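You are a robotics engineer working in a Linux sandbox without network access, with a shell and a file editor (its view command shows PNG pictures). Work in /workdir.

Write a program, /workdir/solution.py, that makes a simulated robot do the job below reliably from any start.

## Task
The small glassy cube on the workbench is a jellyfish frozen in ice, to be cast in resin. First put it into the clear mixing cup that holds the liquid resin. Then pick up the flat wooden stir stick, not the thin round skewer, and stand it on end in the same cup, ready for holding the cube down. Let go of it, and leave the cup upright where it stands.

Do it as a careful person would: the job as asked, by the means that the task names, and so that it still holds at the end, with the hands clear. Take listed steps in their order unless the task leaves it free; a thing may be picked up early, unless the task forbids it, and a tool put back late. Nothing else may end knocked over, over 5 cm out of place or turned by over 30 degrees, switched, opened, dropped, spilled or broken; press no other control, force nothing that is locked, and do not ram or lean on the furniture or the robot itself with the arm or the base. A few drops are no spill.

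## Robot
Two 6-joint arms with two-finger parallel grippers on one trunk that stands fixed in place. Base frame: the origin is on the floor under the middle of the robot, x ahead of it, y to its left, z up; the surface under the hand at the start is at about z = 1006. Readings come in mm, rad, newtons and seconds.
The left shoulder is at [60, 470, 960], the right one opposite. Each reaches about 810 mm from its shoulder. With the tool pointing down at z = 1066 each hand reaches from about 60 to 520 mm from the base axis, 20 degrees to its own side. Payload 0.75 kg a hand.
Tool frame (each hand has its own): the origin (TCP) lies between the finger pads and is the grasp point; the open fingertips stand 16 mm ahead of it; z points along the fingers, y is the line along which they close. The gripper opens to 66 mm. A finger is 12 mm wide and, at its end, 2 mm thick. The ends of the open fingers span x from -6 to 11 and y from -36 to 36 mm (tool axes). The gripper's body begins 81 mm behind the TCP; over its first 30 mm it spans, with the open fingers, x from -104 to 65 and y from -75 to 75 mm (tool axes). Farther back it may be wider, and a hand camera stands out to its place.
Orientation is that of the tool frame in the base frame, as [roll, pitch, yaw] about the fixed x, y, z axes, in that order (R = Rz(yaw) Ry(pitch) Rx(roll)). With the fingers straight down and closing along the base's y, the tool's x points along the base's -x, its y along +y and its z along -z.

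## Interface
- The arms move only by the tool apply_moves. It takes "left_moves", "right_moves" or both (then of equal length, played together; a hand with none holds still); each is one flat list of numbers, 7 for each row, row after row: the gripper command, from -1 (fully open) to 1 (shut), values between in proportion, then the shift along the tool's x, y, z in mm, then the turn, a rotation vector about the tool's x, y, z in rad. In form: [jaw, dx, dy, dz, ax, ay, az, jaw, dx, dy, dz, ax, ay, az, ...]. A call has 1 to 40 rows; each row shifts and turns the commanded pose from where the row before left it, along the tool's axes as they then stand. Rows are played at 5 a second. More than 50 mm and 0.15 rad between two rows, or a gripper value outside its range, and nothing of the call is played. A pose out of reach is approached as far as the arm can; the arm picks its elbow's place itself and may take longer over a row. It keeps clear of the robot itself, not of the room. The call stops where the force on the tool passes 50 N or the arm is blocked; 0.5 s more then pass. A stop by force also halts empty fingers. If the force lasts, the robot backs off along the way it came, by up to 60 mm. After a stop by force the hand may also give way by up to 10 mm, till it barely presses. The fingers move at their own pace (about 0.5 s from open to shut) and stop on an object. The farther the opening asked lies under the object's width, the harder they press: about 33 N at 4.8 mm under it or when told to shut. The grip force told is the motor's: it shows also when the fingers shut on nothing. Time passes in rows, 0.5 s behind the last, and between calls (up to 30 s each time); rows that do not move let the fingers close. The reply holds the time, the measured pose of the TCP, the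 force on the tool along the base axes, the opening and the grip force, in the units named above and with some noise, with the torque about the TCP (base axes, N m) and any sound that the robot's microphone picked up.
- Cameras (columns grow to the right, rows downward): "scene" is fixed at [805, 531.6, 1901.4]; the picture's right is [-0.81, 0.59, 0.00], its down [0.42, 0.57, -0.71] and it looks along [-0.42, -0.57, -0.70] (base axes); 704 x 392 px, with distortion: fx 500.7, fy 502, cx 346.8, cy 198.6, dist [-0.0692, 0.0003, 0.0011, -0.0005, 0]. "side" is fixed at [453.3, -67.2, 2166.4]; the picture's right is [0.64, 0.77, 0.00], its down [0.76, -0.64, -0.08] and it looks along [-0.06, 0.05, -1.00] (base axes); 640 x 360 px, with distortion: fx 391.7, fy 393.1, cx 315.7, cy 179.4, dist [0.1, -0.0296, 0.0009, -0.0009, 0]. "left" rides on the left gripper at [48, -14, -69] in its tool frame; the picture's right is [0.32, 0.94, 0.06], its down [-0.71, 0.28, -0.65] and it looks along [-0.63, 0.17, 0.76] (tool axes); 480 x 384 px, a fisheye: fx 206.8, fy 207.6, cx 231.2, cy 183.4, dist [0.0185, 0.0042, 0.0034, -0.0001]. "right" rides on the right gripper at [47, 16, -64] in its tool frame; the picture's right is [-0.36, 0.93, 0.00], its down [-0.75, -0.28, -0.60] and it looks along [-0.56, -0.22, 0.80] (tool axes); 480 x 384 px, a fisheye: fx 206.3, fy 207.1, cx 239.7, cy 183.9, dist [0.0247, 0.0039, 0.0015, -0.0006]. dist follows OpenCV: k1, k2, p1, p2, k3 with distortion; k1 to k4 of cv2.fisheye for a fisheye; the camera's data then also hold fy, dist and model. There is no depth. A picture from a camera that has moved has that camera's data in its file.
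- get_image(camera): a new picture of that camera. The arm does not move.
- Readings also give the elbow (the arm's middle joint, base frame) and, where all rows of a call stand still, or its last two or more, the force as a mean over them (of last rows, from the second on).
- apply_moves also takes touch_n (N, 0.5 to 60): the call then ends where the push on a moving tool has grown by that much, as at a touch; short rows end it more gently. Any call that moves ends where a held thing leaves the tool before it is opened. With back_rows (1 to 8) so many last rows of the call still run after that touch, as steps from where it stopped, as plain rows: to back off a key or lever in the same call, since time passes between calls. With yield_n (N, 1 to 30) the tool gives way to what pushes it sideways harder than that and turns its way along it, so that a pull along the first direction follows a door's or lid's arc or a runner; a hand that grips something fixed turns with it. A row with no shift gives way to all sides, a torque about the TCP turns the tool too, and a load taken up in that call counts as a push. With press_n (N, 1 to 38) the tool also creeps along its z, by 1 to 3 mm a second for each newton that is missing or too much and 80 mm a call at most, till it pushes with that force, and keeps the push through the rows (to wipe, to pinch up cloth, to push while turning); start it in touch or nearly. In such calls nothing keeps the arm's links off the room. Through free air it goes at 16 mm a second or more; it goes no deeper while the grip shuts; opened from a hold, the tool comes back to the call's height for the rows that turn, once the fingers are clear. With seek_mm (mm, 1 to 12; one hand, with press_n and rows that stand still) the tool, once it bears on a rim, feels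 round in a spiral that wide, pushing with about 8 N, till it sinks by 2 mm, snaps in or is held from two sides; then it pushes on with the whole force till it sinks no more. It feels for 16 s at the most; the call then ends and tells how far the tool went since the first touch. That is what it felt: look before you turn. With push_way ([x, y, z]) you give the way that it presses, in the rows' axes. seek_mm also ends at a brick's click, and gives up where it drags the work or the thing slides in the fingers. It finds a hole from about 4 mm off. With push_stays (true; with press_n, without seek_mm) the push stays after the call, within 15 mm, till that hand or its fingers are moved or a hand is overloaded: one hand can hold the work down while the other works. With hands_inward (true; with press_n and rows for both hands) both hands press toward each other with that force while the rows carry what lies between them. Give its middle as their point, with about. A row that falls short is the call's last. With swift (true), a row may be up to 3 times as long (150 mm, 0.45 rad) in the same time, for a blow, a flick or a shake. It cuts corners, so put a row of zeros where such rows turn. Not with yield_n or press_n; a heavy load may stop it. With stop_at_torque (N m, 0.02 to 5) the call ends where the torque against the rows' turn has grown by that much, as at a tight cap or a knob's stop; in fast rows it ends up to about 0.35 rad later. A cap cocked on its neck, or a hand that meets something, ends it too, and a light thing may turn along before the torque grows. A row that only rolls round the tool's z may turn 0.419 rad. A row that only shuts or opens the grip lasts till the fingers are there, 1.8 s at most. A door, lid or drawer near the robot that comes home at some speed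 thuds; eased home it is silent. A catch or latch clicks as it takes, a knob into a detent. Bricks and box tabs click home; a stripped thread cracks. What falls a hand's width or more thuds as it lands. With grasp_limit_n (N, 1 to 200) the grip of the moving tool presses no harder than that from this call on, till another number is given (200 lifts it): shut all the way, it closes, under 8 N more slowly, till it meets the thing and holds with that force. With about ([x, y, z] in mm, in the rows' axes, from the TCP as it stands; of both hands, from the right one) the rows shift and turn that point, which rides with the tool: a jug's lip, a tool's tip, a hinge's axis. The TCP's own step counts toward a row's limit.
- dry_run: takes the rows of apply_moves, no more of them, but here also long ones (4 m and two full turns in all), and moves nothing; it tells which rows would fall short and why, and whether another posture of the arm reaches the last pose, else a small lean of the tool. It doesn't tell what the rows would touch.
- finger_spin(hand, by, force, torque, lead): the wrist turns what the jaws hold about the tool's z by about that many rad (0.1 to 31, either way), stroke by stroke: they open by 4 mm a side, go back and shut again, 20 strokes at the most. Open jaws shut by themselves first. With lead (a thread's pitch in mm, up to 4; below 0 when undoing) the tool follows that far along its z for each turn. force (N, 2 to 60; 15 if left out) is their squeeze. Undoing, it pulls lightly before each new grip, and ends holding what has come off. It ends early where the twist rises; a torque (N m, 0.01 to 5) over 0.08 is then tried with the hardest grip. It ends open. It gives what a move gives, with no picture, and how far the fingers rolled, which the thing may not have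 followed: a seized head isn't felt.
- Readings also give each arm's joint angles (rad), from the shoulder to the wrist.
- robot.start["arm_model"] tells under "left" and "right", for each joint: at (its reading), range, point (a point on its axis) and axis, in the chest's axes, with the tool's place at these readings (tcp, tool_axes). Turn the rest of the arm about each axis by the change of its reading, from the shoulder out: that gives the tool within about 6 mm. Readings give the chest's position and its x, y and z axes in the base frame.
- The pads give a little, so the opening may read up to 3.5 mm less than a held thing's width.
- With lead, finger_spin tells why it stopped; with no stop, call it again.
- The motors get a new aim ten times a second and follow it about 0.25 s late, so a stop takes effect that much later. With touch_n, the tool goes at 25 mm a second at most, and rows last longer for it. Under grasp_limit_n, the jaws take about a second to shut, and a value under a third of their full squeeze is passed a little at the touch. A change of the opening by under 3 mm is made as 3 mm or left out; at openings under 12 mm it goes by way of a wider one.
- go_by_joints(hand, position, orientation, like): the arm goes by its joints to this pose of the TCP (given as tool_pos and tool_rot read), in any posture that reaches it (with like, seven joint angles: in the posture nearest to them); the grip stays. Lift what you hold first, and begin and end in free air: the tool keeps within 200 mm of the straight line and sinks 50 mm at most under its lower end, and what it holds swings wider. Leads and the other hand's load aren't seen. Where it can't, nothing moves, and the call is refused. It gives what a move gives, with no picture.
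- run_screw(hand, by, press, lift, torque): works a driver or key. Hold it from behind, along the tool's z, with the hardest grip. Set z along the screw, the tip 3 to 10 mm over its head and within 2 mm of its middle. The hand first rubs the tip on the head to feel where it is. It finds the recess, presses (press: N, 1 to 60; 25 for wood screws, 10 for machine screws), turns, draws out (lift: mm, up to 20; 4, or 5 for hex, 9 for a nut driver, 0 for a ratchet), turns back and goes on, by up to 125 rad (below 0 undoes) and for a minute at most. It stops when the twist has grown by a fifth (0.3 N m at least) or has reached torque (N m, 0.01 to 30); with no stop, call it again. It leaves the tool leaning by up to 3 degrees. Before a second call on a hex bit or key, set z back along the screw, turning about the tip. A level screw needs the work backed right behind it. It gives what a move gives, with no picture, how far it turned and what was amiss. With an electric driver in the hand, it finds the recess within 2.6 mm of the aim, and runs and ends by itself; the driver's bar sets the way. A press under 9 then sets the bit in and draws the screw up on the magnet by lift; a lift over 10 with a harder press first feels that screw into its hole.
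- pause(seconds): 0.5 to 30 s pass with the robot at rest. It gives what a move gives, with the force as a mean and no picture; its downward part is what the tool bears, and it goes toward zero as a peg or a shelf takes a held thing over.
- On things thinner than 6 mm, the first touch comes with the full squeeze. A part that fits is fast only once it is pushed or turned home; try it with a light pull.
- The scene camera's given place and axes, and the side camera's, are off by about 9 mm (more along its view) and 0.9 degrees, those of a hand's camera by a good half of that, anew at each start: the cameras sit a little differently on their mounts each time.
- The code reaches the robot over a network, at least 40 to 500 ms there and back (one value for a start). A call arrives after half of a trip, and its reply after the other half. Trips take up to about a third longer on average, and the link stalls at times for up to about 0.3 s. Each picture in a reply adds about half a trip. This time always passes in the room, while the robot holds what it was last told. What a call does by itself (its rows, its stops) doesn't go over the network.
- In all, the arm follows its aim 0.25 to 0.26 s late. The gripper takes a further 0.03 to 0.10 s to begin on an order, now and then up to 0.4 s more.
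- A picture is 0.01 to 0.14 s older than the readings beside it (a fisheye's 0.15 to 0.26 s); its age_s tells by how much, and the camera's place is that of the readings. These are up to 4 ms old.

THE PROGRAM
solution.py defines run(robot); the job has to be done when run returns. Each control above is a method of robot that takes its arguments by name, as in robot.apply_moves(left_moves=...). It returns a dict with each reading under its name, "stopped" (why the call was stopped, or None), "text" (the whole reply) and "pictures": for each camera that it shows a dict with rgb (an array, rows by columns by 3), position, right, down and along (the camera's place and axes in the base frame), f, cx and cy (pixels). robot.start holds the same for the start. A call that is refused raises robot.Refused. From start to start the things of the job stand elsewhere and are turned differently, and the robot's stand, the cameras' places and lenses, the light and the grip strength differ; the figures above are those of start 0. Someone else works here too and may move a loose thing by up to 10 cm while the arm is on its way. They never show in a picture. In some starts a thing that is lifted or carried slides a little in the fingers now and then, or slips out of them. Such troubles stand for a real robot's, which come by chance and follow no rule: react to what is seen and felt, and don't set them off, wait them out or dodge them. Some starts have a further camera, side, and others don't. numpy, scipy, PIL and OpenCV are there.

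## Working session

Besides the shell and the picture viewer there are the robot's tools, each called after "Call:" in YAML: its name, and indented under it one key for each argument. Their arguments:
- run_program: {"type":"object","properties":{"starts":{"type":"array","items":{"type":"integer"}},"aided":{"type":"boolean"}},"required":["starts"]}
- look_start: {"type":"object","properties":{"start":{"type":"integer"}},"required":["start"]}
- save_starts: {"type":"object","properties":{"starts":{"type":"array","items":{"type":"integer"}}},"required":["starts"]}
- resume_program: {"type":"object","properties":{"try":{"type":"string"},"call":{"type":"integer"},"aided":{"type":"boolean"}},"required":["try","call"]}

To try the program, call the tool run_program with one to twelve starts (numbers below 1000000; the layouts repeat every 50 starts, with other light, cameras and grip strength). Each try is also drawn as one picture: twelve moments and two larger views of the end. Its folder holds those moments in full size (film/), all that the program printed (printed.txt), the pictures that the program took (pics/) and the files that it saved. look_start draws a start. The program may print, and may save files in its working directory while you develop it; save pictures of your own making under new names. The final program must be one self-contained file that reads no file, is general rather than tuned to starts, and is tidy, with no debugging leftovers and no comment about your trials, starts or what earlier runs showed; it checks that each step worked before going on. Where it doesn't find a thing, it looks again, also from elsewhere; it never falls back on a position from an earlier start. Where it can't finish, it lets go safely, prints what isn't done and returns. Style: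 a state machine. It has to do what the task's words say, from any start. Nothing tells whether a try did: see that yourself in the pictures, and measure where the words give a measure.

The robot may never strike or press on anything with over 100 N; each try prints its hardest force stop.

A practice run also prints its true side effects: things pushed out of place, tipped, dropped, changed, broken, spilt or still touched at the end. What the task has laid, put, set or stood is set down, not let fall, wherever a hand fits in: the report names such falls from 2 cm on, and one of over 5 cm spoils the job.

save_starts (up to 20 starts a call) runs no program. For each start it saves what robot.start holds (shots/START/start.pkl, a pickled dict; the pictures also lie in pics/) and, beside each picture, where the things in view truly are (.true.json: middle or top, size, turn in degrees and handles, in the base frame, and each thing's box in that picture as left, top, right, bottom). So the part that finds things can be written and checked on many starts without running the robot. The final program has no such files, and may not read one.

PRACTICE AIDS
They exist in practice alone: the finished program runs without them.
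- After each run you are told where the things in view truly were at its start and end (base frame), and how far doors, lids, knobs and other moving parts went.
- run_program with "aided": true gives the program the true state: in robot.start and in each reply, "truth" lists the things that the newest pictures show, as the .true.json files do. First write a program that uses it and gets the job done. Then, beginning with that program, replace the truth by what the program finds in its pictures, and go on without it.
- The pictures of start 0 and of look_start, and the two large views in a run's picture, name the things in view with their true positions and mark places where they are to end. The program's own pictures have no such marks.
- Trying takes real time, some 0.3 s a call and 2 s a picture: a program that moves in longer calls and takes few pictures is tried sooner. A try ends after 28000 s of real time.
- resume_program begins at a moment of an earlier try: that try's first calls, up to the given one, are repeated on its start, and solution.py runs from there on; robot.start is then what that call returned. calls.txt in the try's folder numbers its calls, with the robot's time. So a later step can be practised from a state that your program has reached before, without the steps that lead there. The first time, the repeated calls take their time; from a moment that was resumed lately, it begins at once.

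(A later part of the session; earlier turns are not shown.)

```bash
cd /workdir && cat src/a_base.py src/b_arm.py src/c0_shapes.py
```

```text
"""Put the ice cube into the cup of resin, then stand the stir stick in the same cup.

A small segmentation network outlines the things in each picture. A Kalman filter fits
their shapes, the bench's height and the errors of the cameras and hands to these
outlines. A state machine (class Job) plans, moves and checks each step with that estimate.
Lengths are in mm, angles in rad, and poses are 4 x 4 matrices in the base frame.
"""
import base64
import copy
import enum
import io
import itertools
import zlib
from collections import namedtuple

import cv2
import numpy as np
from scipy import linalg, ndimage
from scipy.spatial.transform import Rotation

UP = np.array([0.0, 0.0, 1.0])
FULL_OPENING = 66.0
FRICTION = 11.0                              # N; the joints' friction reads as less than this
FINGERTIP = np.array([4.3, 0.0, 16.0])       # middle of the fingers' ends, tool frame
FINGERTIP_EDGE = np.array([9.2, 0.0, 16.0])  # their edge on the side of the hand camera


class StepFailed(Exception):
    """A step did not work out; the state machine looks again and starts it anew."""


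def cheapest(options):
    """Of tuples that begin with a cost, the one with the least; None if there are none."""
    return min(options, key=lambda option: option[0], default=None)


# ---------------------------------------------------------------- geometry

def unit(v):
    return v / np.maximum(np.linalg.norm(v, axis=-1, keepdims=True), 1e-9)


def heading_of(v):
    return np.arctan2(v[1], v[0])


def level(heading):
    """The horizontal unit vector with this heading."""
    return np.array([np.cos(heading), np.sin(heading), 0.0])


def turn(rotvec):
    return cv2.Rodrigues(np.array(rotvec, float))[0]


def turn_between(a, b):
    """The rotation vector that takes pose a to pose b, in a's axes."""
    return Rotation.from_matrix(a[:3, :3].T @ b[:3, :3]).as_rotvec()


def separation(a, b):
    """How far apart two poses are; a turn counts by the way it moves a point 100 mm off."""
    return np.linalg.norm((a - b)[:3, 3]) + 100 * np.linalg.norm(turn_between(a, b))


def frame(position, axes=np.eye(3)):
    pose = np.eye(4)
    pose[:3, :3], pose[:3, 3] = axes, position
    return pose


def shifted(pose, shift):
    return frame(pose[:3, 3] + shift, pose[:3, :3])


def displaced(pose, motion):
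    """The pose after a shift and a turn about its own origin, both given in base axes."""
    return frame(pose[:3, 3] + motion[:3], turn(motion[3:]) @ pose[:3, :3])


def transform(pose, points):
    return points @ pose[:3, :3].T + pose[:3, 3]


def camera_pose(picture):
    axes = np.transpose([picture["right"], picture["down"], picture["along"]])
    return frame(picture["position"], Rotation.from_matrix(axes).as_matrix())


def tool_axes(heading, tilt):
    """Fingers down, then swung out by tilt toward the heading; the camera is underneath."""
    return turn(heading * UP) @ turn([0, np.pi - tilt, 0])


def eased(count):
    """Fractions of a move: about count even steps, with a gentle start and end."""
    steps = np.r_[0.3, 0.65, np.ones(max(count - 2, 0)), 0.7, 0.35] if count > 1 else np.ones(1)
    return np.cumsum(steps) / steps.sum()


def box_points(low, high, spacing):
    """Points on the surface of a box."""
    axes = [np.linspace(a, b, int(np.ceil((b - a) / spacing)) + 1) for a, b in zip(low, high)]
    grid = np.stack(np.meshgrid(*axes), -1).reshape(-1, 3)
    return grid[((grid == low) | (grid == high)).any(1)]


def level_grid(low, high, spacing):
    """The points of a grid at z = 0, indexed by x and then by y."""
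    x, y = np.mgrid[low[0]:high[0]:spacing, low[1]:high[1]:spacing]
    return np.dstack([x, y, np.zeros(x.shape)])


def distance_to_segment(points, a, b):
    along = np.clip((points - a) @ (b - a) / ((b - a) @ (b - a)), 0, 1)
    return np.linalg.norm(points - a - along[:, None] * (b - a), axis=1)


# ---------------------------------------------------------------- arms

class Arm:
    """One arm: its kinematics, its shape and its moves.

    Poses given to it are true poses. They differ from what the motors read by the
    `offsets` of the joints and by a remaining `error`, a shift and a rotation vector.
    """

    HOUSING = np.vstack([box_points((-27, -75, -103), (30, 75, -75), 20),
                         box_points((-104, -21, -140), (-55, 21, -97), 22),
                         box_points((-35, -35, -230), (35, 35, -125), 35)])

    def __init__(self, robot, name):
        self.robot, self.name = robot, name
        start = robot.start
        model = start["arm_model"][name]
        shoulder, elbow, wrist = (np.array(model["point"][i]) for i in (1, 3, 5))
        upper = elbow - shoulder
        self.shoulder = shoulder + start["chest position"]
        self.side = np.sign(self.shoulder[1])
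        self.links = np.linalg.norm([upper, wrist - elbow, model["tcp"] - wrist], axis=1)
        outward = np.cross(model["axis"][1], UP)
        self.crank = np.arctan2(upper @ outward, upper[2]) - model["at"][1]
        self.low, self.high = np.array(model["range"])[[0, 1, 3, 4, 5, 6]].T
        self.low[4] = 0.1   # the wrist stays bent one way, clear of its singularity
        self.offsets, self.error = np.zeros(6), np.zeros(6)
        self.jaw = -1.0
        self.take(start)
        self.aim = self.reading
        self.bracket = np.linalg.solve(self.reading, camera_pose(start["pictures"][name]))

    def take(self, reply):
        """Note the arm's readings."""
        position, angles, self.opening, force, moment = (
            reply[f"{self.name}_{key}"]
            for key in ("tool_pos", "tool_rot", "gripper_width", "wrist_force", "moment"))
        self.reading = frame(position, Rotation.from_euler("xyz", angles).as_matrix())
        self.joints, _ = self.inverse(self.reading)
        self.jacobian = self.slopes(self.joints)
        # The upward push on the hand that would account for the torque at the shoulder.
        torque = np.r_[force, 1e3 * np.array(moment)] @ self.jacobian[:, 1]
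        self.support = torque / min(self.jacobian[2, 1], -100.0)

    # ---- kinematics

    def elbow(self, joints):
        pitch = joints[1] + self.crank
        return self.shoulder + self.links[0] * (np.sin(pitch) * level(joints[0]) + np.cos(pitch) * UP)

    def forward(self, joints):
        forearm = turn(joints[0] * UP) @ turn([0, joints[1] + joints[2], 0])
        axes = forearm @ turn(joints[3] * UP) @ turn([0, joints[4], 0]) @ turn(joints[5] * UP)
        return frame(self.elbow(joints) + self.links[1] * forearm[:, 2] + self.links[2] * axes[:, 2], axes)

    def inverse(self, pose):
        """The joints that give this pose, and how much reach is left there."""
        upper, fore, hand = self.links
        wrist = pose[:3, 3] - hand * pose[:3, 2] - self.shoulder
        spare = upper + fore - np.linalg.norm(wrist)
        span = upper + fore - min(max(spare, 2.0), 500.0)
        pitch = np.arctan2(np.hypot(*wrist[:2]), wrist[2])
        first = pitch - np.arccos((upper ** 2 + span ** 2 - fore ** 2) / (2 * upper * span))
        second = pitch + np.arccos((fore ** 2 + span ** 2 - upper ** 2) / (2 * fore * span))
        rest = (turn(heading_of(wrist) * UP) @ turn([0, second, 0])).T @ pose[:3, :3]
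        return np.array([heading_of(wrist), first - self.crank, second - first + self.crank,
                         heading_of(rest[:, 2]), np.arctan2(np.hypot(*rest[:2, 2]), rest[2, 2]),
                         np.arctan2(rest[2, 1], -rest[2, 0])]), spare

    def slopes(self, joints):
        """How the hand shifts and turns with each joint."""
        pose, elbow = self.forward(joints), self.elbow(joints)
        wrist = pose[:3, 3] - self.links[2] * pose[:3, 2]
        hinge = np.cross(UP, level(joints[0]))
        bend = pose[:3, :3] @ level(np.pi / 2 - joints[5])
        axes = np.array([UP, hinge, hinge, unit(wrist - elbow), bend, pose[:3, 2]])
        levers = pose[:3, 3] - [self.shoulder, self.shoulder, elbow, wrist, wrist, wrist]
        return np.c_[np.cross(axes, levers), axes].T

    def calibrate(self, offsets, pose):
        """Take over the joints' offsets and the true pose that goes with the present reading."""
        modelled = self.forward(self.joints + offsets)
        self.offsets = offsets
        self.error = np.r_[(pose - modelled)[:3, 3], modelled[:3, :3] @ turn_between(modelled, pose)]

    def pose_at(self, joints):
        return displaced(self.forward(joints + self.offsets), self.error)

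    @property
    def pose(self):
        return self.pose_at(self.joints)

    def joints_for(self, pose, margin=1.0):
        """The joints' readings at a true pose, or None if it is too near the end of the arm's range."""
        joints, spare = self.inverse(displaced(pose, -self.error))
        joints -= self.offsets
        room = np.minimum(joints - self.low, self.high - joints).min()
        return joints if spare > 3 + 9 * margin and room > 0.02 + 0.07 * margin else None

    def as_read(self, pose):
        return self.forward(self.joints_for(pose, margin=-np.inf))

    def hand_points(self, opening=FULL_OPENING):
        """Points on the hand's surface in the tool frame."""
        back = np.r_[0:65:8, 73, 91]
        edges = np.interp(back, [0, 73], [-0.7, -26.5]), np.interp(back, [0, 73], [9.2, 24.5])
        outside = opening / 2 + np.interp(back, [0, 64, 75], [2, 30, 26.5])
        fingers = [np.c_[x, sign * outside, FINGERTIP[2] - back]
                   for x in (*edges, np.mean(edges, 0)) for sign in (-1, 1)]
        camera = self.bracket[:3, 3] + 12 * unit(box_points(-np.ones(3), np.ones(3), 1))
        return np.vstack([*fingers, self.HOUSING, camera])

    # ---- moves

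    def play(self, aims, **options):
        """Send the commanded pose through these poses, a row for each."""
        for first in range(0, len(aims), 40):
            rows, last = [], self.aim
            for aim in aims[first:first + 40]:
                rows += [self.jaw, *last[:3, :3].T @ (aim - last)[:3, 3], *turn_between(last, aim)]
                last = aim
            reply = self.robot.apply_moves(**{self.name + "_moves": [float(v) for v in rows]}, **options)
            self.take(reply)
            self.aim = self.reading if reply["stopped"] else last
            if reply["stopped"]:
                raise StepFailed(reply["stopped"])

    def straight(self, goal, step):
        """Move the commanded pose to goal along a line, as far as the joints allow."""
        shift, rotvec = (goal - self.aim)[:3, 3], turn_between(self.aim, goal)
        count = int(max(np.linalg.norm(shift) / step, np.linalg.norm(rotvec) / min(step / 120, 0.08))) + 1
        motion = np.r_[shift, self.aim[:3, :3] @ rotvec]
        path = [self.inverse(displaced(self.aim, part * motion))[0] for part in eased(count)]
        self.play([self.forward(np.clip(joints, self.low + 0.01, self.high - 0.01)) for joints in path])

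    def line(self, pose, step=25.0):
        self.straight(self.as_read(pose), step)

    def nudge(self, shift, step=8.0):
        self.straight(shifted(self.aim, shift), step)

    def close_in(self, pose, step=10.0):
        """Move by what still separates the hand from pose, whatever the joints' lag."""
        goal = self.as_read(pose)
        lag = (self.aim - self.reading)[:3, 3]
        lag *= min(1.0, 35.0 / max(np.linalg.norm(lag), 1.0))
        twist = np.clip(turn_between(self.reading, self.aim), -0.05, 0.05)
        self.straight(frame(goal[:3, 3] + lag, goal[:3, :3] @ turn(twist)), step)

    def settle(self, pose, across, height):
        """Correct the hand's place until it is this near to pose."""
        for _ in range(5):
            miss = (pose - self.pose)[:3, 3]
            askew = np.linalg.norm(turn_between(self.pose, pose))
            if np.hypot(*miss[:2]) < across and abs(miss[2]) < height and askew < across / 60:
                break
            self.close_in(pose)

    def touch_down(self, pose):
        """Lower the hand toward pose in small steps until the bench pushes back, then ease the push."""
        for _ in range(20):
            miss = (pose - self.pose)[:3, 3]
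            held_up = (self.reading - self.aim)[2, 3] > 22
            if held_up or self.support > FRICTION * (1.0 if miss[2] > -4 else 1.3):
                break
            self.nudge(np.r_[0.6 * miss[:2] * (miss[2] < -5), min(miss[2] + 10, -3)])
        if abs(self.pose[2, 3] - pose[2, 3]) > 12:
            raise StepFailed(f"the {self.name} hand does not feel the bench where it should be")
        for _ in range(5):
            if self.support > 0.65 * FRICTION:
                self.nudge(2 * UP)

    def lift_off(self):
        """Raise the hand just clear of the bench."""
        start = self.reading[2, 3]
        for _ in range(10):
            if self.reading[2, 3] < start + 1.5:
                self.nudge(3.5 * UP)

    def open_to(self, opening):
        self.jaw = float(np.clip(1 - 2 * opening / FULL_OPENING, -1, 1))
        self.play([self.aim])

    def shut(self):
        """Close with a rising force, so that nothing is flicked away."""
        self.jaw = 1.0
        for force in (4, 7.5, 10, 14, 200):
            self.play([self.aim], grasp_limit_n=force)


# ---------------------------------------------------------------- things

# Usual sizes (length, width, height); the filter finds how far the real ones differ.
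USUAL_SIZE = {"cube": np.array([47.0, 47.0, 39.0]), "stick": np.array([205.0, 22.6, 3.4]),
              "cup": np.array([98.0, 98.0, 129.5]), "tin": np.array([77.5, 77.5, 113.0])}
TAPER = {"cup": 0.84, "tin": 1.0}   # foot's width over rim's width
FLOATING_HEIGHT = 0.63              # of the floating cube's middle, as a share of the cup's height
CUP_WALL = 2.0
CUP_FLOOR = 3.0


def ring(radius, z, count=28):
    angles = np.arange(count) * 2 * np.pi / count
    return np.c_[radius * np.cos(angles), radius * np.sin(angles), np.full(count, z)]


def rounded_box(radii):
    """Corners of a unit box whose edges are rounded by these radii along x, y and z."""
    arc = unit(np.array(list(itertools.product((0, 1), repeat=3))[1:], float))
    corner = np.unique(0.5 - np.array(radii) * (1 - arc), axis=0)
    return np.vstack([corner * signs for signs in itertools.product((-1, 1), repeat=3)])


# The convex bodies that the network outlines, as fractions of their thing's size.
SHAPES = {"cube": rounded_box([0.12, 0.12, 0.085]),
          "stick": rounded_box([0.02, 0.18, 0.0]),
          "cup": np.vstack([ring(0.425, -0.49), ring(0.51, 0.495)]),
          "mouth": ring(0.51, 0.495),
          "tin": np.vstack([ring(0.5, -0.5), ring(0.5, 0.5)])}


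def finger_wedge(opening, sign):
    """Corners of the last 40 mm of a finger, in the tool frame."""
    tip = itertools.product((-0.7, 9.2), (0.0, 1.9), [16.0])
    back = itertools.product((-14.8, 17.2), (3.9, 19.3), [-24.0])
    return (np.array([*tip, *back]) + [0, opening / 2, 0]) * [1, sign, 1]
```

```bash
cd /workdir && cat src/d_plan.py
```

```text
# ---------------------------------------------------------------- planning

Grasp = namedtuple("Grasp", "cost arm pose opening")
Delivery = namedtuple("Delivery", "cost poses")

CUBE_RELEASE = 7.0     # by how much the fingers open inside the cup
STICK_RELEASE = 45.0   # how wide they open to let the stick go


class Planner:
    """Chooses grasps, ways into the cup and ways between them for the estimated scene."""

    def __init__(self, scene, arms):
        self.scene, self.arms = scene, arms
        self.random = np.random.default_rng(0)

    def ceiling(self):
        """A height above the things in the working area, where the stick may be standing."""
        standing = self.scene.place["stick"] in ("cup", None)
        return self.scene.bench + (self.scene.size("stick")[0] if standing else 1.08 * self.scene.size("cup")[2])

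    def thing_points(self, name, pose):
        half = self.scene.size(name) / 2 - (2.0 if name == "cube" else 0.0)   # its edges are round
        return transform(pose, box_points(-half, half, 22))

    def gap_to_vessel(self, name, points, hollow=False):
        width, _, height = self.scene.size(name)
        offset = points - self.scene.pose(name)[:3, 3]
        radius, z = np.hypot(offset[:, 0], offset[:, 1]), offset[:, 2] + height / 2
        foot, rim = np.array([TAPER[name] * width / 2, 0]), np.array([width / 2, height])
        wall = distance_to_segment(np.c_[radius, z], foot, rim)
        inside = radius < np.interp(z, [0, height], [foot[0], rim[0]])
        return np.where(inside, wall - CUP_WALL if hollow else np.maximum(z - height, -wall), wall).min()

    def gap(self, points, target=None, into_cup=False):
        """The least distance from the points to anything on the bench but the target."""
        gaps = [self.scene.clutter.distance(points, self.scene.bench).min()]
        for name, place in self.scene.place.items():
            if place != "bench" or name == target:
                continue
            if name in TAPER:
                gaps.append(self.gap_to_vessel(name, points, hollow=into_cup and name == "cup"))
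            else:
                local = np.abs(transform(np.linalg.inv(self.scene.pose(name)), points))
                gaps.append(np.linalg.norm(np.maximum(local - self.scene.size(name) / 2, 0), axis=1).min())
        return min(gaps)

    def within_reach(self, arm, pose, pivot=np.zeros(3), margin=0.7):
        """The pose, swung outward about a point of the tool until the arm reaches it."""
        centre = transform(pose, pivot)
        axis = unit(np.cross(pose[:3, 2], (centre - arm.shoulder) * [1, 1, 0]))
        for angle in np.arange(0, 1.2, 0.05):
            axes = turn(angle * axis) @ pose[:3, :3]
            swung = frame(centre - axes @ pivot, axes)
            if arm.joints_for(swung, margin) is not None:
                return swung
        return None

    def raised(self, arm, pose, points):
        """A reachable pose over the given one, with all these points of the tool above the things."""
        inward = unit((arm.shoulder - pose[:3, 3]) * [1, 1, 0])
        for back in (0, 40, 80, 130, 200):
            goal = shifted(pose, back * inward)
            for _ in range(4):
                missing = self.ceiling() + 25 - transform(goal, points)[:, 2].min()
                goal = self.within_reach(arm, shifted(goal, max(missing, 0) * UP))
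                if goal is None or np.linalg.norm(turn_between(pose, goal)) > 0.5 + back / 300:
                    break
                if missing < 1:
                    return goal
        raise StepFailed(f"the {arm.name} hand cannot get above the things")

    def step_up(self, arm, points):
        """Poses for the next stage of a lift: a sidestep away from what is near, and the rise."""
        pose = arm.pose
        in_cup = self.scene.place["cup"] and np.hypot(*(pose - self.scene.pose("cup"))[:2, 3]) < 45

        def gap_on_way(low, high, parts):
            swept = [transform(low + part * (high - low), points) for part in parts]
            return self.gap(np.vstack(swept), into_cup=in_cup)

        top = self.raised(arm, pose, points)
        if gap_on_way(pose, top, np.linspace(0.05, 1, 10)) > 12:
            return pose, top
        lowest = transform(pose, points)[:, 2].min() - self.scene.bench
        wanted = np.interp(lowest, [0, 40], [6, 16])
        across = unit(pose[:3, 1] * [1, 1, 0])
        steps = sorted((np.linalg.norm([0.4 * ahead, side, 60 * angle]), ahead, side, angle)
                       for ahead in range(-60, 61, 15) for side in range(-15, 16, 5)
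                       for angle in np.arange(-3, 4) * 0.04)
        least, best = np.inf, (pose, top)
        for effort, ahead, side, angle in itertools.takewhile(lambda step: step[0] < least, steps):
            aside = displaced(pose, np.r_[ahead * np.cross(across, UP) + side * across, angle * UP])
            above = self.within_reach(arm, shifted(aside, 45 * UP), margin=0.2)
            if above is not None and arm.joints_for(aside, -0.1) is not None:
                cost = effort + 5 * max(wanted - gap_on_way(aside, above, (0.15, 0.6, 1)), 0)
                if cost < least:
                    least, best = cost, (aside, above)
        return best

    def route(self, arm, goal, points):
        """Commanded poses that take the hand and its load to goal, above everything."""
        first, last = arm.inverse(arm.aim)[0], arm.joints_for(goal, 0)
        if last is None:
            raise StepFailed(f"a pose is out of the {arm.name} arm's reach")
        others = [transform(a.pose, np.array([0, 0, -100.0])) for a in self.arms.values() if a is not arm]

        def room(joints):
            world = transform(arm.pose_at(joints), points)
            return np.array([world[:, 2].min() - self.ceiling(),
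                             world[:, 0].min() - arm.shoulder[0],
                             distance_to_segment(world, arm.shoulder, arm.elbow(joints)).min() - 60,
                             *(np.linalg.norm(world - hand, axis=1).min() - 150 for hand in others)])

        ways = [np.array([first, last])]
        for spread in np.linspace(0.1, 1.0, 200):
            detour = spread * self.random.normal([0, -0.4, 0, 0, 0, 0], [0.2, 0.3, 0.4, 0.8, 0.6, 0.8])
            shares = (0.5,) if len(ways) % 2 else (0.15, 0.85)
            vias = [np.clip(first + share * (last - first) + detour,
                            arm.low + [0, 0, 0.5, 0.15, 0.25, 0.15], arm.high - 0.15) for share in shares]
            ways.append(np.array([first, *vias, last]))
        at_first, at_last = room(first), room(last)
        for way in sorted(ways, key=lambda w: np.linalg.norm(np.diff(w, axis=0), axis=1).sum()):
            marks = np.r_[0, np.cumsum(np.linalg.norm(np.diff(way, axis=0), axis=1))]
            along = np.linspace(0, marks[-1], 41)
            path = np.transpose([np.interp(along, marks, column) for column in way.T])
            if all((room(joints) > np.minimum(np.minimum(at_first + 20 * gone, 40),
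                                              at_last + 20 * (marks[-1] - gone)) - 4).all()
                   for joints, gone in zip(path, along)):
                return self.paced(arm, path)
        raise StepFailed(f"no free way for the {arm.name} arm")

    @staticmethod
    def paced(arm, path):
        """Poses along a path of joints, a row apart."""
        poses = [arm.forward(joints) for joints in path]
        effort = [max(np.linalg.norm((b - a)[:3, 3]) / 34, np.linalg.norm(turn_between(a, b)) / 0.12,
                      np.abs(change).max() / 0.15, 1e-6)
                  for a, b, change in zip(poses, poses[1:], np.diff(path, axis=0))]
        marks = np.r_[0, np.cumsum(effort)]
        along = marks[-1] * eased(int(marks[-1]) + 1)
        return [arm.forward(joints) for joints in np.transpose([np.interp(along, marks, c) for c in path.T])]

    def lookout(self, arm):
        """A pose high on the arm's own side, clear of the work, from which its camera sees the work."""
        target = np.array([arm.shoulder[0] + 450, 0, self.scene.bench])
        if self.scene.place["cup"]:
            target = self.scene.pose("cup")[:3, 3] + [-40, 60 * arm.side, 0]
        for inward in (0, 40, 80):
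            height = np.clip(self.scene.bench + 330 - arm.shoulder[2], 180, 340)
            position = arm.shoulder + [220 - inward, -arm.side * (120 - inward), height]
            sight = target - position
            tilt = np.clip(np.arctan2(np.hypot(*sight[:2]), -sight[2]) - 0.1, 0.3, 1.1)
            axes = tool_axes(np.clip(heading_of(sight), -1.7, 1.7), tilt)
            pose = self.within_reach(arm, frame(position, axes))
            if pose is not None:
                return pose
        raise StepFailed(f"the {arm.name} hand has no place to look from")

    def viewpoint(self, arm, spot):
        """A pose from which the hand's camera looks steeply down on a spot."""
        axes = tool_axes(heading_of(spot - arm.shoulder), 0.25)
        position = spot - axes @ (arm.bracket[:3, 3] + [-50, 0, 260])
        return self.raised(arm, frame(position, axes), arm.hand_points())

    def view_of_cup(self, arm, entry, points):
        """A pose near the entry from which the camera sees the rim past the fingers and their load."""
        rim = self.scene.pose("cup")[:3, 3] + self.scene.size("cup")[2] / 2 * UP
        camera_on_top = entry[2, 0] > 0
        ahead = level(heading_of(np.cross(entry[:3, 1], UP)) + np.pi * camera_on_top)
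        clear_sight = -0.05 if camera_on_top else 0.25   # from the tool's z toward the fingers
        options = []
        for back, dip, rise in itertools.product(range(0, 330, 15), np.arange(0, 1.0, 0.12), (25, 55)):
            pose = frame(entry[:3, 3] - back * ahead, turn(dip * np.cross(UP, ahead)) @ entry[:3, :3])
            pose = shifted(pose, (self.ceiling() + rise - transform(pose, points)[:, 2].min()) * UP)
            sight = transform(np.linalg.inv(pose), rim) - arm.bracket[:3, 3]
            off_axis = abs(np.arctan2(-sight[0], sight[2]) - clear_sight)
            if arm.joints_for(pose) is not None:
                options.append((1500 * max(off_axis - 0.15, 0) + back + 300 * dip + rise, pose))
        return cheapest(options)[1] if options else entry

    def cube_grasps(self, arm, pose):
        """Across two faces, the fingertips a little above the middle."""
        size = self.scene.size("cube")
        for quarter, tilt in itertools.product(range(4), np.arange(-0.2, 1.0, 0.08)):
            heading = heading_of(pose[:, 0]) + quarter * np.pi / 2
            axes = tool_axes(heading, tilt)
            pinch = pose[:3, 3] + 0.1 * size[2] * UP + 4 * level(heading)
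            yield Grasp(12 * abs(tilt - 0.4), arm, frame(pinch - axes @ FINGERTIP, axes), FULL_OPENING)

    def stick_grasps(self, arm, pose):
        """Across the edges near an end, the fingertips on the bench, the hand leaning out over that end."""
        length, width, _ = self.scene.size("stick")
        for end, inset, tilt, cant in itertools.product((0, 1), (14, 19, 24, 29, 34),
                                                        np.arange(0.2, 0.7, 0.08), (0, -0.03, 0.03)):
            heading = heading_of(pose[:, 0]) + end * np.pi
            axes = turn(cant * level(heading)) @ tool_axes(heading, tilt)
            pinch = pose[:3, 3] - (length / 2 - inset) * level(heading)
            pinch[2] = self.scene.bench
            yield Grasp(25 * abs(tilt - 0.52) + 0.5 * abs(inset - 22) + 800 * abs(cant),
                        arm, frame(pinch - axes @ FINGERTIP_EDGE, axes), width + 13)

    def grasps(self, arm, name, pose, margin=1.0, like=None):
        """The arm's grasps of a thing lying at pose, the best first; one like an earlier choice is favoured."""
        options = []
        for grasp in (self.cube_grasps if name == "cube" else self.stick_grasps)(arm, pose):
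            joints = arm.joints_for(grasp.pose, margin)
            if joints is None or arm.joints_for(shifted(grasp.pose, 30 * UP), 0) is None:
                continue
            hand = arm.hand_points(grasp.opening)
            points = transform(grasp.pose, hand)
            gap = min(self.gap(np.vstack([points, points + 30 * UP]), name),
                      points[hand[:, 2] < -30, 2].min() - self.scene.bench - 8)
            if gap > -4:
                crowding = 2.0 * max(10 - gap, 0) + 6.0 * max(3 - gap, 0)
                change = min(0.3 * separation(like.pose, grasp.pose), 30) if like else 0
                twist = 3 * abs(joints[5]) + abs(joints[3])
                options.append(grasp._replace(cost=grasp.cost + crowding + change + twist))
        return sorted(options, key=lambda grasp: grasp.cost)

    def cube_delivery(self, arm, held, margin):
        """Entry and release poses that bring the cube as far down to the resin as the hand fits."""
        cup, height = self.scene.pose("cup")[:3, 3], self.scene.size("cup")[2]
        floating = cup + (FLOATING_HEIGHT - 0.5) * height * UP
        points = np.vstack([arm.hand_points(self.scene.size("cube")[0] + CUBE_RELEASE),
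                            self.thing_points("cube", held)])
        upright = held[:3, np.argmax(np.abs(held[2, :3]))]
        level_tilt = np.arctan(upright[0] / upright[2])
        options = sorted((drop + 9 * abs(tilt - level_tilt) + 5 * abs(swing) + 0.2 * abs(ahead), drop, tilt, swing, ahead)
                         for drop in range(12, 49, 3) for tilt in np.arange(0.05, 1.25, 0.07)
                         for swing in (0, -0.4, 0.4) for ahead in (-4, 0, 4, 8, 12))
        for cost, drop, tilt, swing, ahead in options:
            heading = heading_of(cup - arm.shoulder) + swing
            axes = tool_axes(heading, tilt)
            release = frame(floating + drop * UP + ahead * level(heading) - axes @ held[:3, 3], axes)
            if arm.joints_for(release, margin) is None:
                continue
            world = transform(release, points)
            if self.gap(world, "cube", into_cup=True) < 3 + margin:
                continue
            rise = self.scene.bench + height + 16 - world[:, 2].min()
            entry = self.within_reach(arm, shifted(release, rise * UP), held[:3, 3], margin)
            if entry is not None and np.linalg.norm(turn_between(entry, release)) < 0.45:
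                return Delivery(cost, [entry, release])
        return None

    def stick_delivery(self, arm, held, margin):
        """Poses that take the stick's free end down the cup's near wall, as upright as the reach allows."""
        cup = self.scene.pose("cup")[:3, 3]
        width, _, height = self.scene.size("cup")
        down = held[:3, 0] * np.sign(held[:3, 0] @ (held[:3, 3] - FINGERTIP))
        foot = held[:3, 3] + self.scene.size("stick")[0] / 2 * down
        across = unit(np.cross(down, np.cross([0, 1, 0], down)))
        in_tool = np.transpose([np.cross(across, down), across, down])
        rim = width / 2 - CUP_WALL
        # The foot's depth under the rim, and how far inside the rim the stick passes.
        stations = [(-24, 38), (13, 34), (17, 7), (45, 7), (85, 7), (height - CUP_FLOOR, 7)]
        options = []
        for swing in np.arange(-1.2, 1.21, 0.1):
            heading = heading_of(cup - arm.shoulder) + swing
            poses, leans, postures = [], [], []
            for depth, inset in stations:
                for lean in np.arange(0.1, 0.62, 0.03):
                    axes = tool_axes(heading, lean) @ turn(np.pi * UP) @ in_tool.T
                    ahead = inset - rim + max(depth, 0) * np.tan(lean)
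                    pose = frame(cup + ahead * level(heading) + (height / 2 - depth) * UP - axes @ foot, axes)
                    joints = arm.joints_for(pose, margin)
                    if joints is not None and ahead < TAPER["cup"] * rim - 14:
                        poses.append(pose), leans.append(lean), postures.append(joints)
                        break
            if len(poses) < len(stations) or np.abs(np.diff(postures, axis=0)).max() > 0.6:
                continue
            gap = self.gap(transform(poses[-1], arm.hand_points(STICK_RELEASE)), "stick")
            bend = min(joints[4] for joints in postures)
            if gap > 4:
                travel = np.abs(postures[0] - arm.inverse(arm.aim)[0]).sum()
                options.append(Delivery(60 * np.mean(leans[1:]) + 3 * abs(swing) + 40 * max(0.5 - bend, 0)
                                        + 1.5 * max(18 - gap, 0) + 1.5 * travel, poses))
        return cheapest(options)

    def delivery(self, arm, name, held, margin=1.0):
        """How this arm gets a thing into the cup; held is the thing's pose in the tool frame."""
        return (self.cube_delivery if name == "cube" else self.stick_delivery)(arm, held, margin)

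    def direct_grasp(self, name, pose, margin=1.0, like=None):
        """The best grasp from which the same arm also gets the thing into the cup, or None."""
        options = []
        for arm in self.arms.values():
            for grasp in self.grasps(arm, name, pose, margin, like)[:3]:
                delivery = self.delivery(arm, name, np.linalg.solve(grasp.pose, pose), margin)
                if delivery:
                    options.append(grasp._replace(cost=grasp.cost + delivery.cost))
        return cheapest(options)

    def choose_grasp(self, name, like=None):
        """A direct grasp of a thing; failing that, any that lets it be passed on; or None."""
        pose = self.scene.pose(name)
        margins = (0.6, 0.0) if like else (1.0, 0.3)
        for margin in margins:
            if grasp := self.direct_grasp(name, pose, margin, like):
                return grasp
        for margin in margins:
            if options := [g for arm in self.arms.values() for g in self.grasps(arm, name, pose, margin, like)]:
                return cheapest(options)
        return None

    def stick_sweep(self):
        """An arm, and two poses between which its shut fingertips swing an end of the stick into reach."""
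        pose, (length, width, _) = self.scene.pose("stick"), self.scene.size("stick")
        options = []
        for arm, end, angle in itertools.product(self.arms.values(), (-1, 1), (0.3, 0.45)):
            along = end * level(heading_of(pose[:, 0]))
            sense = np.sign(np.cross(UP, along) @ (arm.shoulder - pose[:3, 3]))
            pull = sense * np.cross(UP, along)
            after = self.grasps(arm, "stick", frame(pose[:3, 3], turn(sense * angle * UP) @ pose[:3, :3]), 2.0)
            hand = arm.hand_points(0)
            for inset, lean, roll in itertools.product((16, 26), (0, 0.2, 0.4), (-2.1, -1.1, 1.1, 2.1)):
                spot = pose[:3, 3] + (length / 2 - inset) * along - (width / 2 + 12) * pull
                axes = turn(lean * np.cross(UP, along)) @ tool_axes(heading_of(-pull), 0.2) @ turn(roll * UP)
                first = self.within_reach(arm, frame(spot - axes @ FINGERTIP, axes), FINGERTIP, 1.5)
                if first is None:
                    continue
                first = shifted(first, (self.scene.bench - transform(first, hand)[:, 2].min()) * UP)
                last = shifted(first, (10 + (length / 2 - inset) * np.tan(angle)) * pull)
                gap = min(self.gap(transform(first, hand), "stick"), self.gap(transform(last, hand), "stick"),
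                          transform(first, hand[hand[:, 2] < -30])[:, 2].min() - self.scene.bench)
                if gap > 0:
                    cost = (after[0].cost if after else 100) + 30 * angle + 3 * max(14 - gap, 0)
                    options.append((cost - 0.2 * inset - 20 * abs(first[2, 2]) + abs(roll), arm, first, last))
        if not options:
            raise StepFailed("no hand reaches the stick")
        return cheapest(options)[1:]

    def resting_pose(self, arm, name, held):
        """A hand pose that lays the thing on a bare spot, if possible one from which it can be delivered."""
        middle = np.mean([a.shoulder for a in self.arms.values()], axis=0)
        facing = heading_of(np.cross(np.linalg.inv(held)[:3, 1], UP))   # of the hand, in the thing's frame
        size = self.scene.size(name)
        half = size * [0.5, 0.5, 0] + [15, 15, 0]
        options = []
        for x, y, swing in itertools.product(range(200, 560, 25), range(-350, 351, 25), (0, 0.35, 0.7)):
            spot = np.array([middle[0] + x, middle[1] + y, self.scene.bench + size[2] / 2])
            pose = frame(spot, turn((heading_of(spot - arm.shoulder) - arm.side * swing - facing) * UP))
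            hand, footprint = pose @ np.linalg.inv(held), transform(pose, box_points(-half, half, 20))
            if arm.joints_for(hand) is None or not self.scene.on_bench(footprint):
                continue
            gap = self.gap(np.vstack([transform(hand, arm.hand_points()), footprint]), name)
            if gap > 8:
                farthest = max(np.linalg.norm(spot - a.shoulder) for a in self.arms.values())
                options.append((farthest + 3 * max(40 - gap, 0), pose, hand))
        options.sort(key=lambda option: option[0])
        for _, pose, hand in options[:15]:
            if self.direct_grasp(name, pose):
                return hand
        return options[0][2] if options else None
```

Call:
run_program:
  starts: [223,230,232,234,201,202,231,237,238,239,258,285]
  aided: true

```text
start 223: the program ran to its end; ended at 271 s after 226 calls; force stops 0; side effects: none; picture: runs/024_start223/film.png
truly, at the start (base frame, mm): jellyfish ice cube middle [549.0, 120.0, 937.0], turned 94.0 degrees; mixing cup middle [623.0, -113.0, 983.0], turned 76.0 degrees; stir stick middle [453.0, -281.0, 919.0], turned -108.0 degrees; stick tin middle [395.0, -276.0, 974.0], turned -77.0 degrees; sanding block middle [434.0, -611.0, 930.0], turned -75.0 degrees; sanding block middle [536.0, -487.0, 930.0], turned -118.0 degrees; tongs middle [588.0, -352.0, 933.0], turned -66.0 degrees; hard felt polishing block middle [580.0, -624.0, 932.0], turned -86.0 degrees
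truly, at the end (base frame, mm): jellyfish ice cube middle [634.0, -108.0, 992.0], turned 26.0 degrees; mixing cup middle [623.0, -113.0, 983.0], turned 76.0 degrees; stir stick middle [595.0, -126.0, 1019.0], turned -156.0 degrees; stick tin middle [395.0, -276.0, 974.0], turned -77.0 degrees; sanding block middle [536.0, -487.0, 930.0], turned -118.0 degrees; sanding block middle [434.0, -611.0, 930.0], turned -75.0 degrees; tongs middle [588.0, -352.0, 933.0], turned -66.0 degrees
truly, parts that move: kitchen scale tare button slides from 0 (shut) to 2 (open) mm: -0 at the start, -0 to -0 on the way, -0 at the end
SET_DOWN failed: the left hand does not feel the bench where it should be
Done: put the cube into the cup
Done: stand the stir stick in the cup

start 230: the program ran to its end; ended at 210 s after 207 calls; force stops 0; side effects: none; picture: runs/024_start230/film.png
truly, at the start (base frame, mm): jellyfish ice cube middle [558.0, -275.0, 1042.0], turned 96.0 degrees; mixing cup middle [687.0, -372.0, 1088.0], turned -86.0 degrees; stir stick middle [600.0, -572.0, 1024.0], turned -93.0 degrees; stick tin middle [544.0, -578.0, 1080.0], turned -55.0 degrees; measuring beaker middle [642.0, 402.0, 1060.0], turned -87.0 degrees; blue dye bottle cap middle [671.0, -277.0, 1135.0], turned -50.0 degrees; blue dye bottle middle [671.0, -277.0, 1081.0], turned -50.0 degrees
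truly, at the end (base frame, mm): jellyfish ice cube middle [703.0, -370.0, 1094.0], turned 38.0 degrees; mixing cup middle [687.0, -372.0, 1088.0], turned -86.0 degrees; stir stick middle [658.0, -383.0, 1126.0], turned -21.0 degrees; stick tin middle [540.0, -579.0, 1080.0], turned -55.0 degrees; blue dye bottle cap middle [671.0, -277.0, 1135.0], turned -50.0 degrees; measuring beaker middle [642.0, 402.0, 1060.0], turned -87.0 degrees
truly, parts that move: kitchen scale tare button slides from 0 (shut) to 2 (open) mm: -0 at the start, -0 to -0 on the way, -0 at the end
Done: put the cube into the cup
Done: stand the stir stick in the cup

start 232: the program ran to its end; ended at 220 s after 201 calls; force stops 0; side effects: none; picture: runs/024_start232/film.png
truly, at the start (base frame, mm): jellyfish ice cube middle [457.0, 578.0, 1031.0], turned 179.0 degrees; mixing cup middle [689.0, 417.0, 1077.0], turned -142.0 degrees; stir stick middle [653.0, 194.0, 1013.0], turned -89.0 degrees; vent valve middle [681.0, -418.0, 1184.0], turned to 0.0 degrees (shut 0.0, open 90.0); pump valve middle [698.0, -501.0, 1184.0], turned to 0.0 degrees (shut 0.0, open 90.0)
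truly, at the end (base frame, mm): jellyfish ice cube middle [703.0, 416.0, 1086.0], turned -179.0 degrees; mixing cup middle [689.0, 417.0, 1077.0], turned -142.0 degrees; stir stick middle [657.0, 416.0, 1115.0], turned 3.0 degrees; stick tin middle [593.0, 204.0, 1068.0], turned -141.0 degrees; vent valve middle [681.0, -418.0, 1184.0], turned to 0.0 degrees (shut 0.0, open 90.0)
truly, parts that move: vent valve turns from 0 (shut) to 90 (open) degrees: 0 at the start, 0 to 0 on the way, 0 at the end; pump valve turns from 0 (shut) to 90 (open) degrees: 0 at the start, 0 to 0 on the way, 0 at the end; kitchen scale tare button slides from 0 (shut) to 2 (open) mm: -0 at the start, -0 to -0 on the way, -0 at the end
Done: put the cube into the cup
Done: stand the stir stick in the cup

start 234: the program ran to its end; ended at 227 s after 195 calls; force stops 0; side effects: none; picture: runs/024_start234/film.png
truly, at the start (base frame, mm): jellyfish ice cube middle [455.0, -66.0, 1006.0], turned 44.0 degrees; mixing cup middle [645.0, -174.0, 1052.0], turned 21.0 degrees; stir stick middle [629.0, -413.0, 988.0], turned -85.0 degrees; stick tin middle [572.0, -406.0, 1044.0], turned -81.0 degrees; measuring beaker middle [586.0, 548.0, 1023.0], turned -42.0 degrees; ice cube mould middle [635.0, 437.0, 1014.0], turned -27.0 degrees
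truly, at the end (base frame, mm): jellyfish ice cube middle [658.0, -169.0, 1061.0], turned 16.0 degrees; mixing cup middle [645.0, -174.0, 1052.0], turned 21.0 degrees; stir stick middle [614.0, -181.0, 1089.0], turned -160.0 degrees; stick tin middle [558.0, -406.0, 1044.0], turned -80.0 degrees
truly, parts that move: kitchen scale tare button slides from 0 (shut) to 2 (open) mm: -0 at the start, -0 to -0 on the way, -0 at the end; curing box drawer slides from 0 (shut) to 131 (open) mm: 0 at the start, 0 to 0 on the way, 0 at the end
Done: put the cube into the cup
Done: stand the stir stick in the cup

start 201: the program ran to its end; ended at 258 s after 171 calls; force stops 0; side effects: none; picture: runs/024_start201/film.png
truly, at the start (base frame, mm): jellyfish ice cube middle [440.0, 158.0, 931.0], turned -31.0 degrees; mixing cup middle [604.0, -2.0, 973.0], turned 135.0 degrees; stir stick middle [600.0, -241.0, 915.0], turned -108.0 degrees; kitchen scale tare button middle [542.0, 373.0, 932.0], slid to -0.0 (shut 0.0, open 2.0); sanding block middle [610.0, -381.0, 927.0], turned -94.0 degrees; sanding block middle [621.0, -532.0, 927.0], turned -121.0 degrees; stick tin middle [547.0, -227.0, 965.0], turned -79.0 degrees; kitchen scale middle [633.0, 403.0, 922.0], turned -104.0 degrees; ice cube mould middle [646.0, 574.0, 940.0], turned -70.0 degrees; vacuum chamber lid middle [649.0, -700.0, 1080.0], turned to -0.0 degrees (shut 0.0, open 105.0)
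truly, at the end (base frame, mm): jellyfish ice cube middle [616.0, -4.0, 990.0], turned 93.0 degrees; mixing cup middle [604.0, -2.0, 973.0], turned 135.0 degrees; stir stick middle [578.0, 2.0, 1004.0], turned -150.0 degrees; kitchen scale tare button middle [542.0, 373.0, 932.0], slid to -0.0 (shut 0.0, open 2.0); stick tin middle [547.0, -227.0, 965.0], turned -79.0 degrees
truly, parts that move: kitchen scale tare button slides from 0 (shut) to 2 (open) mm: -0 at the start, -0 to -0 on the way, -0 at the end; vacuum chamber lid turns from 0 (shut) to 105 (open) degrees: -0 at the start, -0 to -0 on the way, -0 at the end; curing box drawer slides from 0 (shut) to 117 (open) mm: 0 at the start, 0 to 0 on the way, 0 at the end; curing box start button slides from 0 (shut) to 2 (open) mm: -0 at the start, -0 to -0 on the way, -0 at the end
Done: put the cube into the cup
Done: stand the stir stick in the cup

start 202: the program ran to its end; ended at 227 s after 174 calls; force stops 0; side effects: none; picture: runs/024_start202/film.png
truly, at the start (base frame, mm): jellyfish ice cube middle [455.0, 163.0, 839.0], turned 94.0 degrees; mixing cup middle [569.0, 64.0, 880.0], turned 73.0 degrees; stir stick middle [542.0, -205.0, 822.0], turned -101.0 degrees; stick tin middle [493.0, -190.0, 872.0], turned -65.0 degrees; blue dye bottle cap middle [619.0, 142.0, 904.0], turned -129.0 degrees; blue dye bottle middle [619.0, 142.0, 864.0], turned -129.0 degrees
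truly, at the end (base frame, mm): jellyfish ice cube middle [580.0, 64.0, 898.0], turned 18.0 degrees; mixing cup middle [569.0, 64.0, 880.0], turned 73.0 degrees; stir stick middle [542.0, 59.0, 913.0], turned -131.0 degrees; stick tin middle [489.0, -190.0, 872.0], turned -66.0 degrees; sanding block middle [563.0, -344.0, 833.0], turned -117.0 degrees; sanding block middle [562.0, -468.0, 833.0], turned -136.0 degrees
truly, parts that move: kitchen scale tare button slides from 0 (shut) to 2 (open) mm: -0 at the start, -0 to -0 on the way, -0 at the end; curing box drawer slides from 0 (shut) to 118 (open) mm: 0 at the start, 0 to 0 on the way, 0 at the end
Done: put the cube into the cup
Done: stand the stir stick in the cup

start 231: the program ran to its end; ended at 169 s after 164 calls; force stops 0; side effects: none; picture: runs/024_start231/film.png
truly, at the start (base frame, mm): jellyfish ice cube middle [548.0, 264.0, 927.0], turned 104.0 degrees; mixing cup middle [629.0, 106.0, 973.0], turned 35.0 degrees; stir stick middle [612.0, -126.0, 909.0], turned -92.0 degrees; vent valve middle [536.0, -725.0, 1062.0], turned to 0.0 degrees (shut 0.0, open 90.0); vacuum chamber lid middle [661.0, -626.0, 1072.0], turned to -0.0 degrees (shut 0.0, open 105.0); sanding block middle [596.0, -318.0, 920.0], turned -132.0 degrees; pump valve middle [539.0, -809.0, 1062.0], turned to 0.0 degrees (shut 0.0, open 90.0); sanding block middle [660.0, -416.0, 920.0], turned -106.0 degrees; kitchen scale tare button middle [680.0, 498.0, 927.0], slid to -0.0 (shut 0.0, open 2.0)
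truly, at the end (base frame, mm): mixing cup middle [629.0, 106.0, 973.0], turned 35.0 degrees; stir stick middle [598.0, 102.0, 1010.0], turned -131.0 degrees; sanding block middle [596.0, -318.0, 920.0], turned -132.0 degrees
truly, parts that move: vent valve turns from 0 (shut) to 90 (open) degrees: 0 at the start, 0 to 0 on the way, 0 at the end; vacuum chamber lid turns from 0 (shut) to 105 (open) degrees: -0 at the start, -0 to -0 on the way, -0 at the end; pump valve turns from 0 (shut) to 90 (open) degrees: 0 at the start, 0 to 0 on the way, 0 at the end; kitchen scale tare button slides from 0 (shut) to 2 (open) mm: -0 at the start, -0 to -0 on the way, -0 at the end; curing box drawer slides from 0 (shut) to 131 (open) mm: 0 at the start, 0 to 0 on the way, 0 at the end; curing box start button slides from 0 (shut) to 2 (open) mm: -0 at the start, -0 to -0 on the way, -0 at the end
Done: put the cube into the cup
Done: stand the stir stick in the cup

start 237: the program ran to its end; ended at 177 s after 166 calls; force stops 0; side effects: none; picture: runs/024_start237/film.png
truly, at the start (base frame, mm): jellyfish ice cube middle [322.0, 90.0, 918.0], turned -123.0 degrees; mixing cup middle [565.0, -8.0, 964.0], turned 145.0 degrees; stir stick middle [503.0, -229.0, 901.0], turned -91.0 degrees; sanding block middle [511.0, -396.0, 912.0], turned -113.0 degrees; kitchen scale tare button middle [556.0, 477.0, 919.0], slid to -0.0 (shut 0.0, open 2.0); sanding block middle [556.0, -501.0, 912.0], turned -89.0 degrees; stick tin middle [442.0, -217.0, 956.0], turned -76.0 degrees; hard felt polishing block middle [635.0, -425.0, 914.0], turned -63.0 degrees; kitchen scale middle [634.0, 549.0, 908.0], turned -80.0 degrees; spare mixing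 cup middle [664.0, 338.0, 962.0], turned -82.0 degrees; ice cube mould middle [581.0, 712.0, 924.0], turned -97.0 degrees
truly, at the end (base frame, mm): jellyfish ice cube middle [580.0, -5.0, 974.0], turned -167.0 degrees; mixing cup middle [565.0, -8.0, 964.0], turned 145.0 degrees; stir stick middle [534.0, -11.0, 1001.0], turned -132.0 degrees; stick tin middle [442.0, -217.0, 956.0], turned -76.0 degrees; sanding block middle [511.0, -396.0, 912.0], turned -113.0 degrees; kitchen scale tare button middle [556.0, 477.0, 919.0], slid to -0.0 (shut 0.0, open 2.0); sanding block middle [556.0, -501.0, 912.0], turned -89.0 degrees
truly, parts that move: kitchen scale tare button slides from 0 (shut) to 2 (open) mm: -0 at the start, -0 to -0 on the way, -0 at the end
Done: put the cube into the cup
Done: stand the stir stick in the cup

start 238: the program ran to its end; ended at 159 s after 165 calls; force stops 0; side effects: none; picture: runs/024_start238/film.png
truly, at the start (base frame, mm): jellyfish ice cube middle [483.0, 133.0, 908.0], turned -57.0 degrees; mixing cup middle [589.0, -64.0, 949.0], turned 126.0 degrees; stir stick middle [565.0, -259.0, 891.0], turned -101.0 degrees; sanding block middle [565.0, -536.0, 903.0], turned -86.0 degrees; stick tin middle [521.0, -243.0, 941.0], turned -141.0 degrees; measuring beaker middle [577.0, 631.0, 922.0], turned -73.0 degrees; sanding block middle [600.0, -411.0, 903.0], turned -73.0 degrees; vacuum chamber lid middle [605.0, -716.0, 1052.0], turned to -0.0 degrees (shut 0.0, open 105.0); ice cube mould middle [639.0, 553.0, 913.0], turned -64.0 degrees; kitchen scale tare button middle [635.0, 329.0, 908.0], slid to -0.0 (shut 0.0, open 2.0); hard felt polishing block middle [661.0, -528.0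, 905.0], turned -84.0 degrees
truly, at the end (base frame, mm): jellyfish ice cube middle [602.0, -59.0, 967.0], turned -69.0 degrees; mixing cup middle [589.0, -64.0, 949.0], turned 126.0 degrees; stir stick middle [565.0, -72.0, 982.0], turned -159.0 degrees; stick tin middle [520.0, -243.0, 941.0], turned -141.0 degrees
truly, parts that move: vacuum chamber lid turns from 0 (shut) to 105 (open) degrees: -0 at the start, -0 to -0 on the way, -0 at the end; kitchen scale tare button slides from 0 (shut) to 2 (open) mm: -0 at the start, -0 to -0 on the way, -0 at the end; curing box drawer slides from 0 (shut) to 117 (open) mm: 0 at the start, 0 to 0 on the way, 0 at the end; curing box start button slides from 0 (shut) to 1 (open) mm: -0 at the start, -0 to -0 on the way, -0 at the end
Done: put the cube into the cup
Done: stand the stir stick in the cup

start 239: the program ran to its end; ended at 170 s after 176 calls; force stops 0; side effects: none; picture: runs/024_start239/film.png
truly, at the start (base frame, mm): jellyfish ice cube middle [414.0, 1.0, 812.0], turned -32.0 degrees; mixing cup middle [564.0, 31.0, 854.0], turned -172.0 degrees; stir stick middle [585.0, -223.0, 796.0], turned -105.0 degrees; stick tin middle [525.0, -223.0, 846.0], turned -49.0 degrees; blue dye bottle cap middle [643.0, 112.0, 888.0], turned -110.0 degrees; blue dye bottle middle [643.0, 112.0, 843.0], turned -110.0 degrees
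truly, at the end (base frame, mm): jellyfish ice cube middle [573.0, 34.0, 871.0], turned -73.0 degrees; mixing cup middle [564.0, 31.0, 854.0], turned -172.0 degrees; stir stick middle [536.0, 26.0, 888.0], turned -130.0 degrees; stick tin middle [525.0, -223.0, 846.0], turned -49.0 degrees; kitchen scale tare button middle [571.0, 379.0, 812.0], slid to -0.0 (shut 0.0, open 2.0)
truly, parts that move: kitchen scale tare button slides from 0 (shut) to 2 (open) mm: -0 at the start, -0 to -0 on the way, -0 at the end; dial turns from 0 (shut) to 355 (open) degrees: 0 at the start, 0 to 0 on the way, 0 at the end; curing box drawer slides from 0 (shut) to 118 (open) mm: 0 at the start, 0 to 0 on the way, 0 at the end; curing box start button slides from 0 (shut) to 1 (open) mm: -0 at the start, -0 to -0 on the way, -0 at the end; vacuum chamber lid turns from 0 (shut) to 105 (open) degrees: -0 at the start, -0 to -0 on the way, -0 at the end
Done: put the cube into the cup
Done: stand the stir stick in the cup

start 258: the program ran to its end; ended at 166 s after 168 calls; force stops 0; side effects: none; picture: runs/024_start258/film.png
truly, at the start (base frame, mm): jellyfish ice cube middle [370.0, 171.0, 881.0], turned 117.0 degrees; mixing cup middle [582.0, 24.0, 926.0], turned -124.0 degrees; stir stick middle [481.0, -211.0, 863.0], turned -97.0 degrees; stick tin middle [425.0, -191.0, 918.0], turned -55.0 degrees; blue dye bottle cap middle [620.0, 150.0, 956.0], turned -30.0 degrees; blue dye bottle middle [620.0, 150.0, 911.0], turned -30.0 degrees
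truly, at the end (base frame, mm): jellyfish ice cube middle [594.0, 31.0, 936.0], turned 122.0 degrees; mixing cup middle [582.0, 24.0, 926.0], turned -124.0 degrees; stir stick middle [554.0, 9.0, 964.0], turned -148.0 degrees; stick tin middle [425.0, -191.0, 918.0], turned -55.0 degrees; sanding block middle [496.0, -423.0, 873.0], turned -97.0 degrees; kitchen scale tare button middle [529.0, 470.0, 881.0], slid to -0.0 (shut 0.0, open 2.0)
truly, parts that move: kitchen scale tare button slides from 0 (shut) to 2 (open) mm: -0 at the start, -0 to -0 on the way, -0 at the end
Done: put the cube into the cup
Done: stand the stir stick in the cup

start 285: the program ran to its end; ended at 172 s after 164 calls; force stops 0; side effects: none; picture: runs/024_start285/film.png
truly, at the start (base frame, mm): jellyfish ice cube middle [422.0, 196.0, 834.0], turned -111.0 degrees; mixing cup middle [551.0, -83.0, 875.0], turned -151.0 degrees; stir stick middle [430.0, -229.0, 818.0], turned -108.0 degrees; stick tin middle [377.0, -223.0, 868.0], turned -118.0 degrees; bamboo skewer middle [548.0, -176.0, 817.0], turned -29.0 degrees; blue dye bottle cap middle [649.0, 104.0, 900.0], turned -107.0 degrees
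truly, at the end (base frame, mm): jellyfish ice cube middle [565.0, -82.0, 892.0], turned -179.0 degrees; mixing cup middle [551.0, -83.0, 875.0], turned -151.0 degrees; stir stick middle [525.0, -84.0, 908.0], turned -141.0 degrees; stick tin middle [377.0, -223.0, 868.0], turned -118.0 degrees; sanding block middle [501.0, -376.0, 828.0], turned -134.0 degrees; sanding block middle [443.0, -565.0, 828.0], turned -50.0 degrees; tongs middle [601.0, -357.0, 831.0], turned -46.0 degrees
truly, parts that move: kitchen scale tare button slides from 0 (shut) to 2 (open) mm: -0 at the start, -0 to -0 on the way, -0 at the end
Done: put the cube into the cup
Done: stand the stir stick in the cup
```

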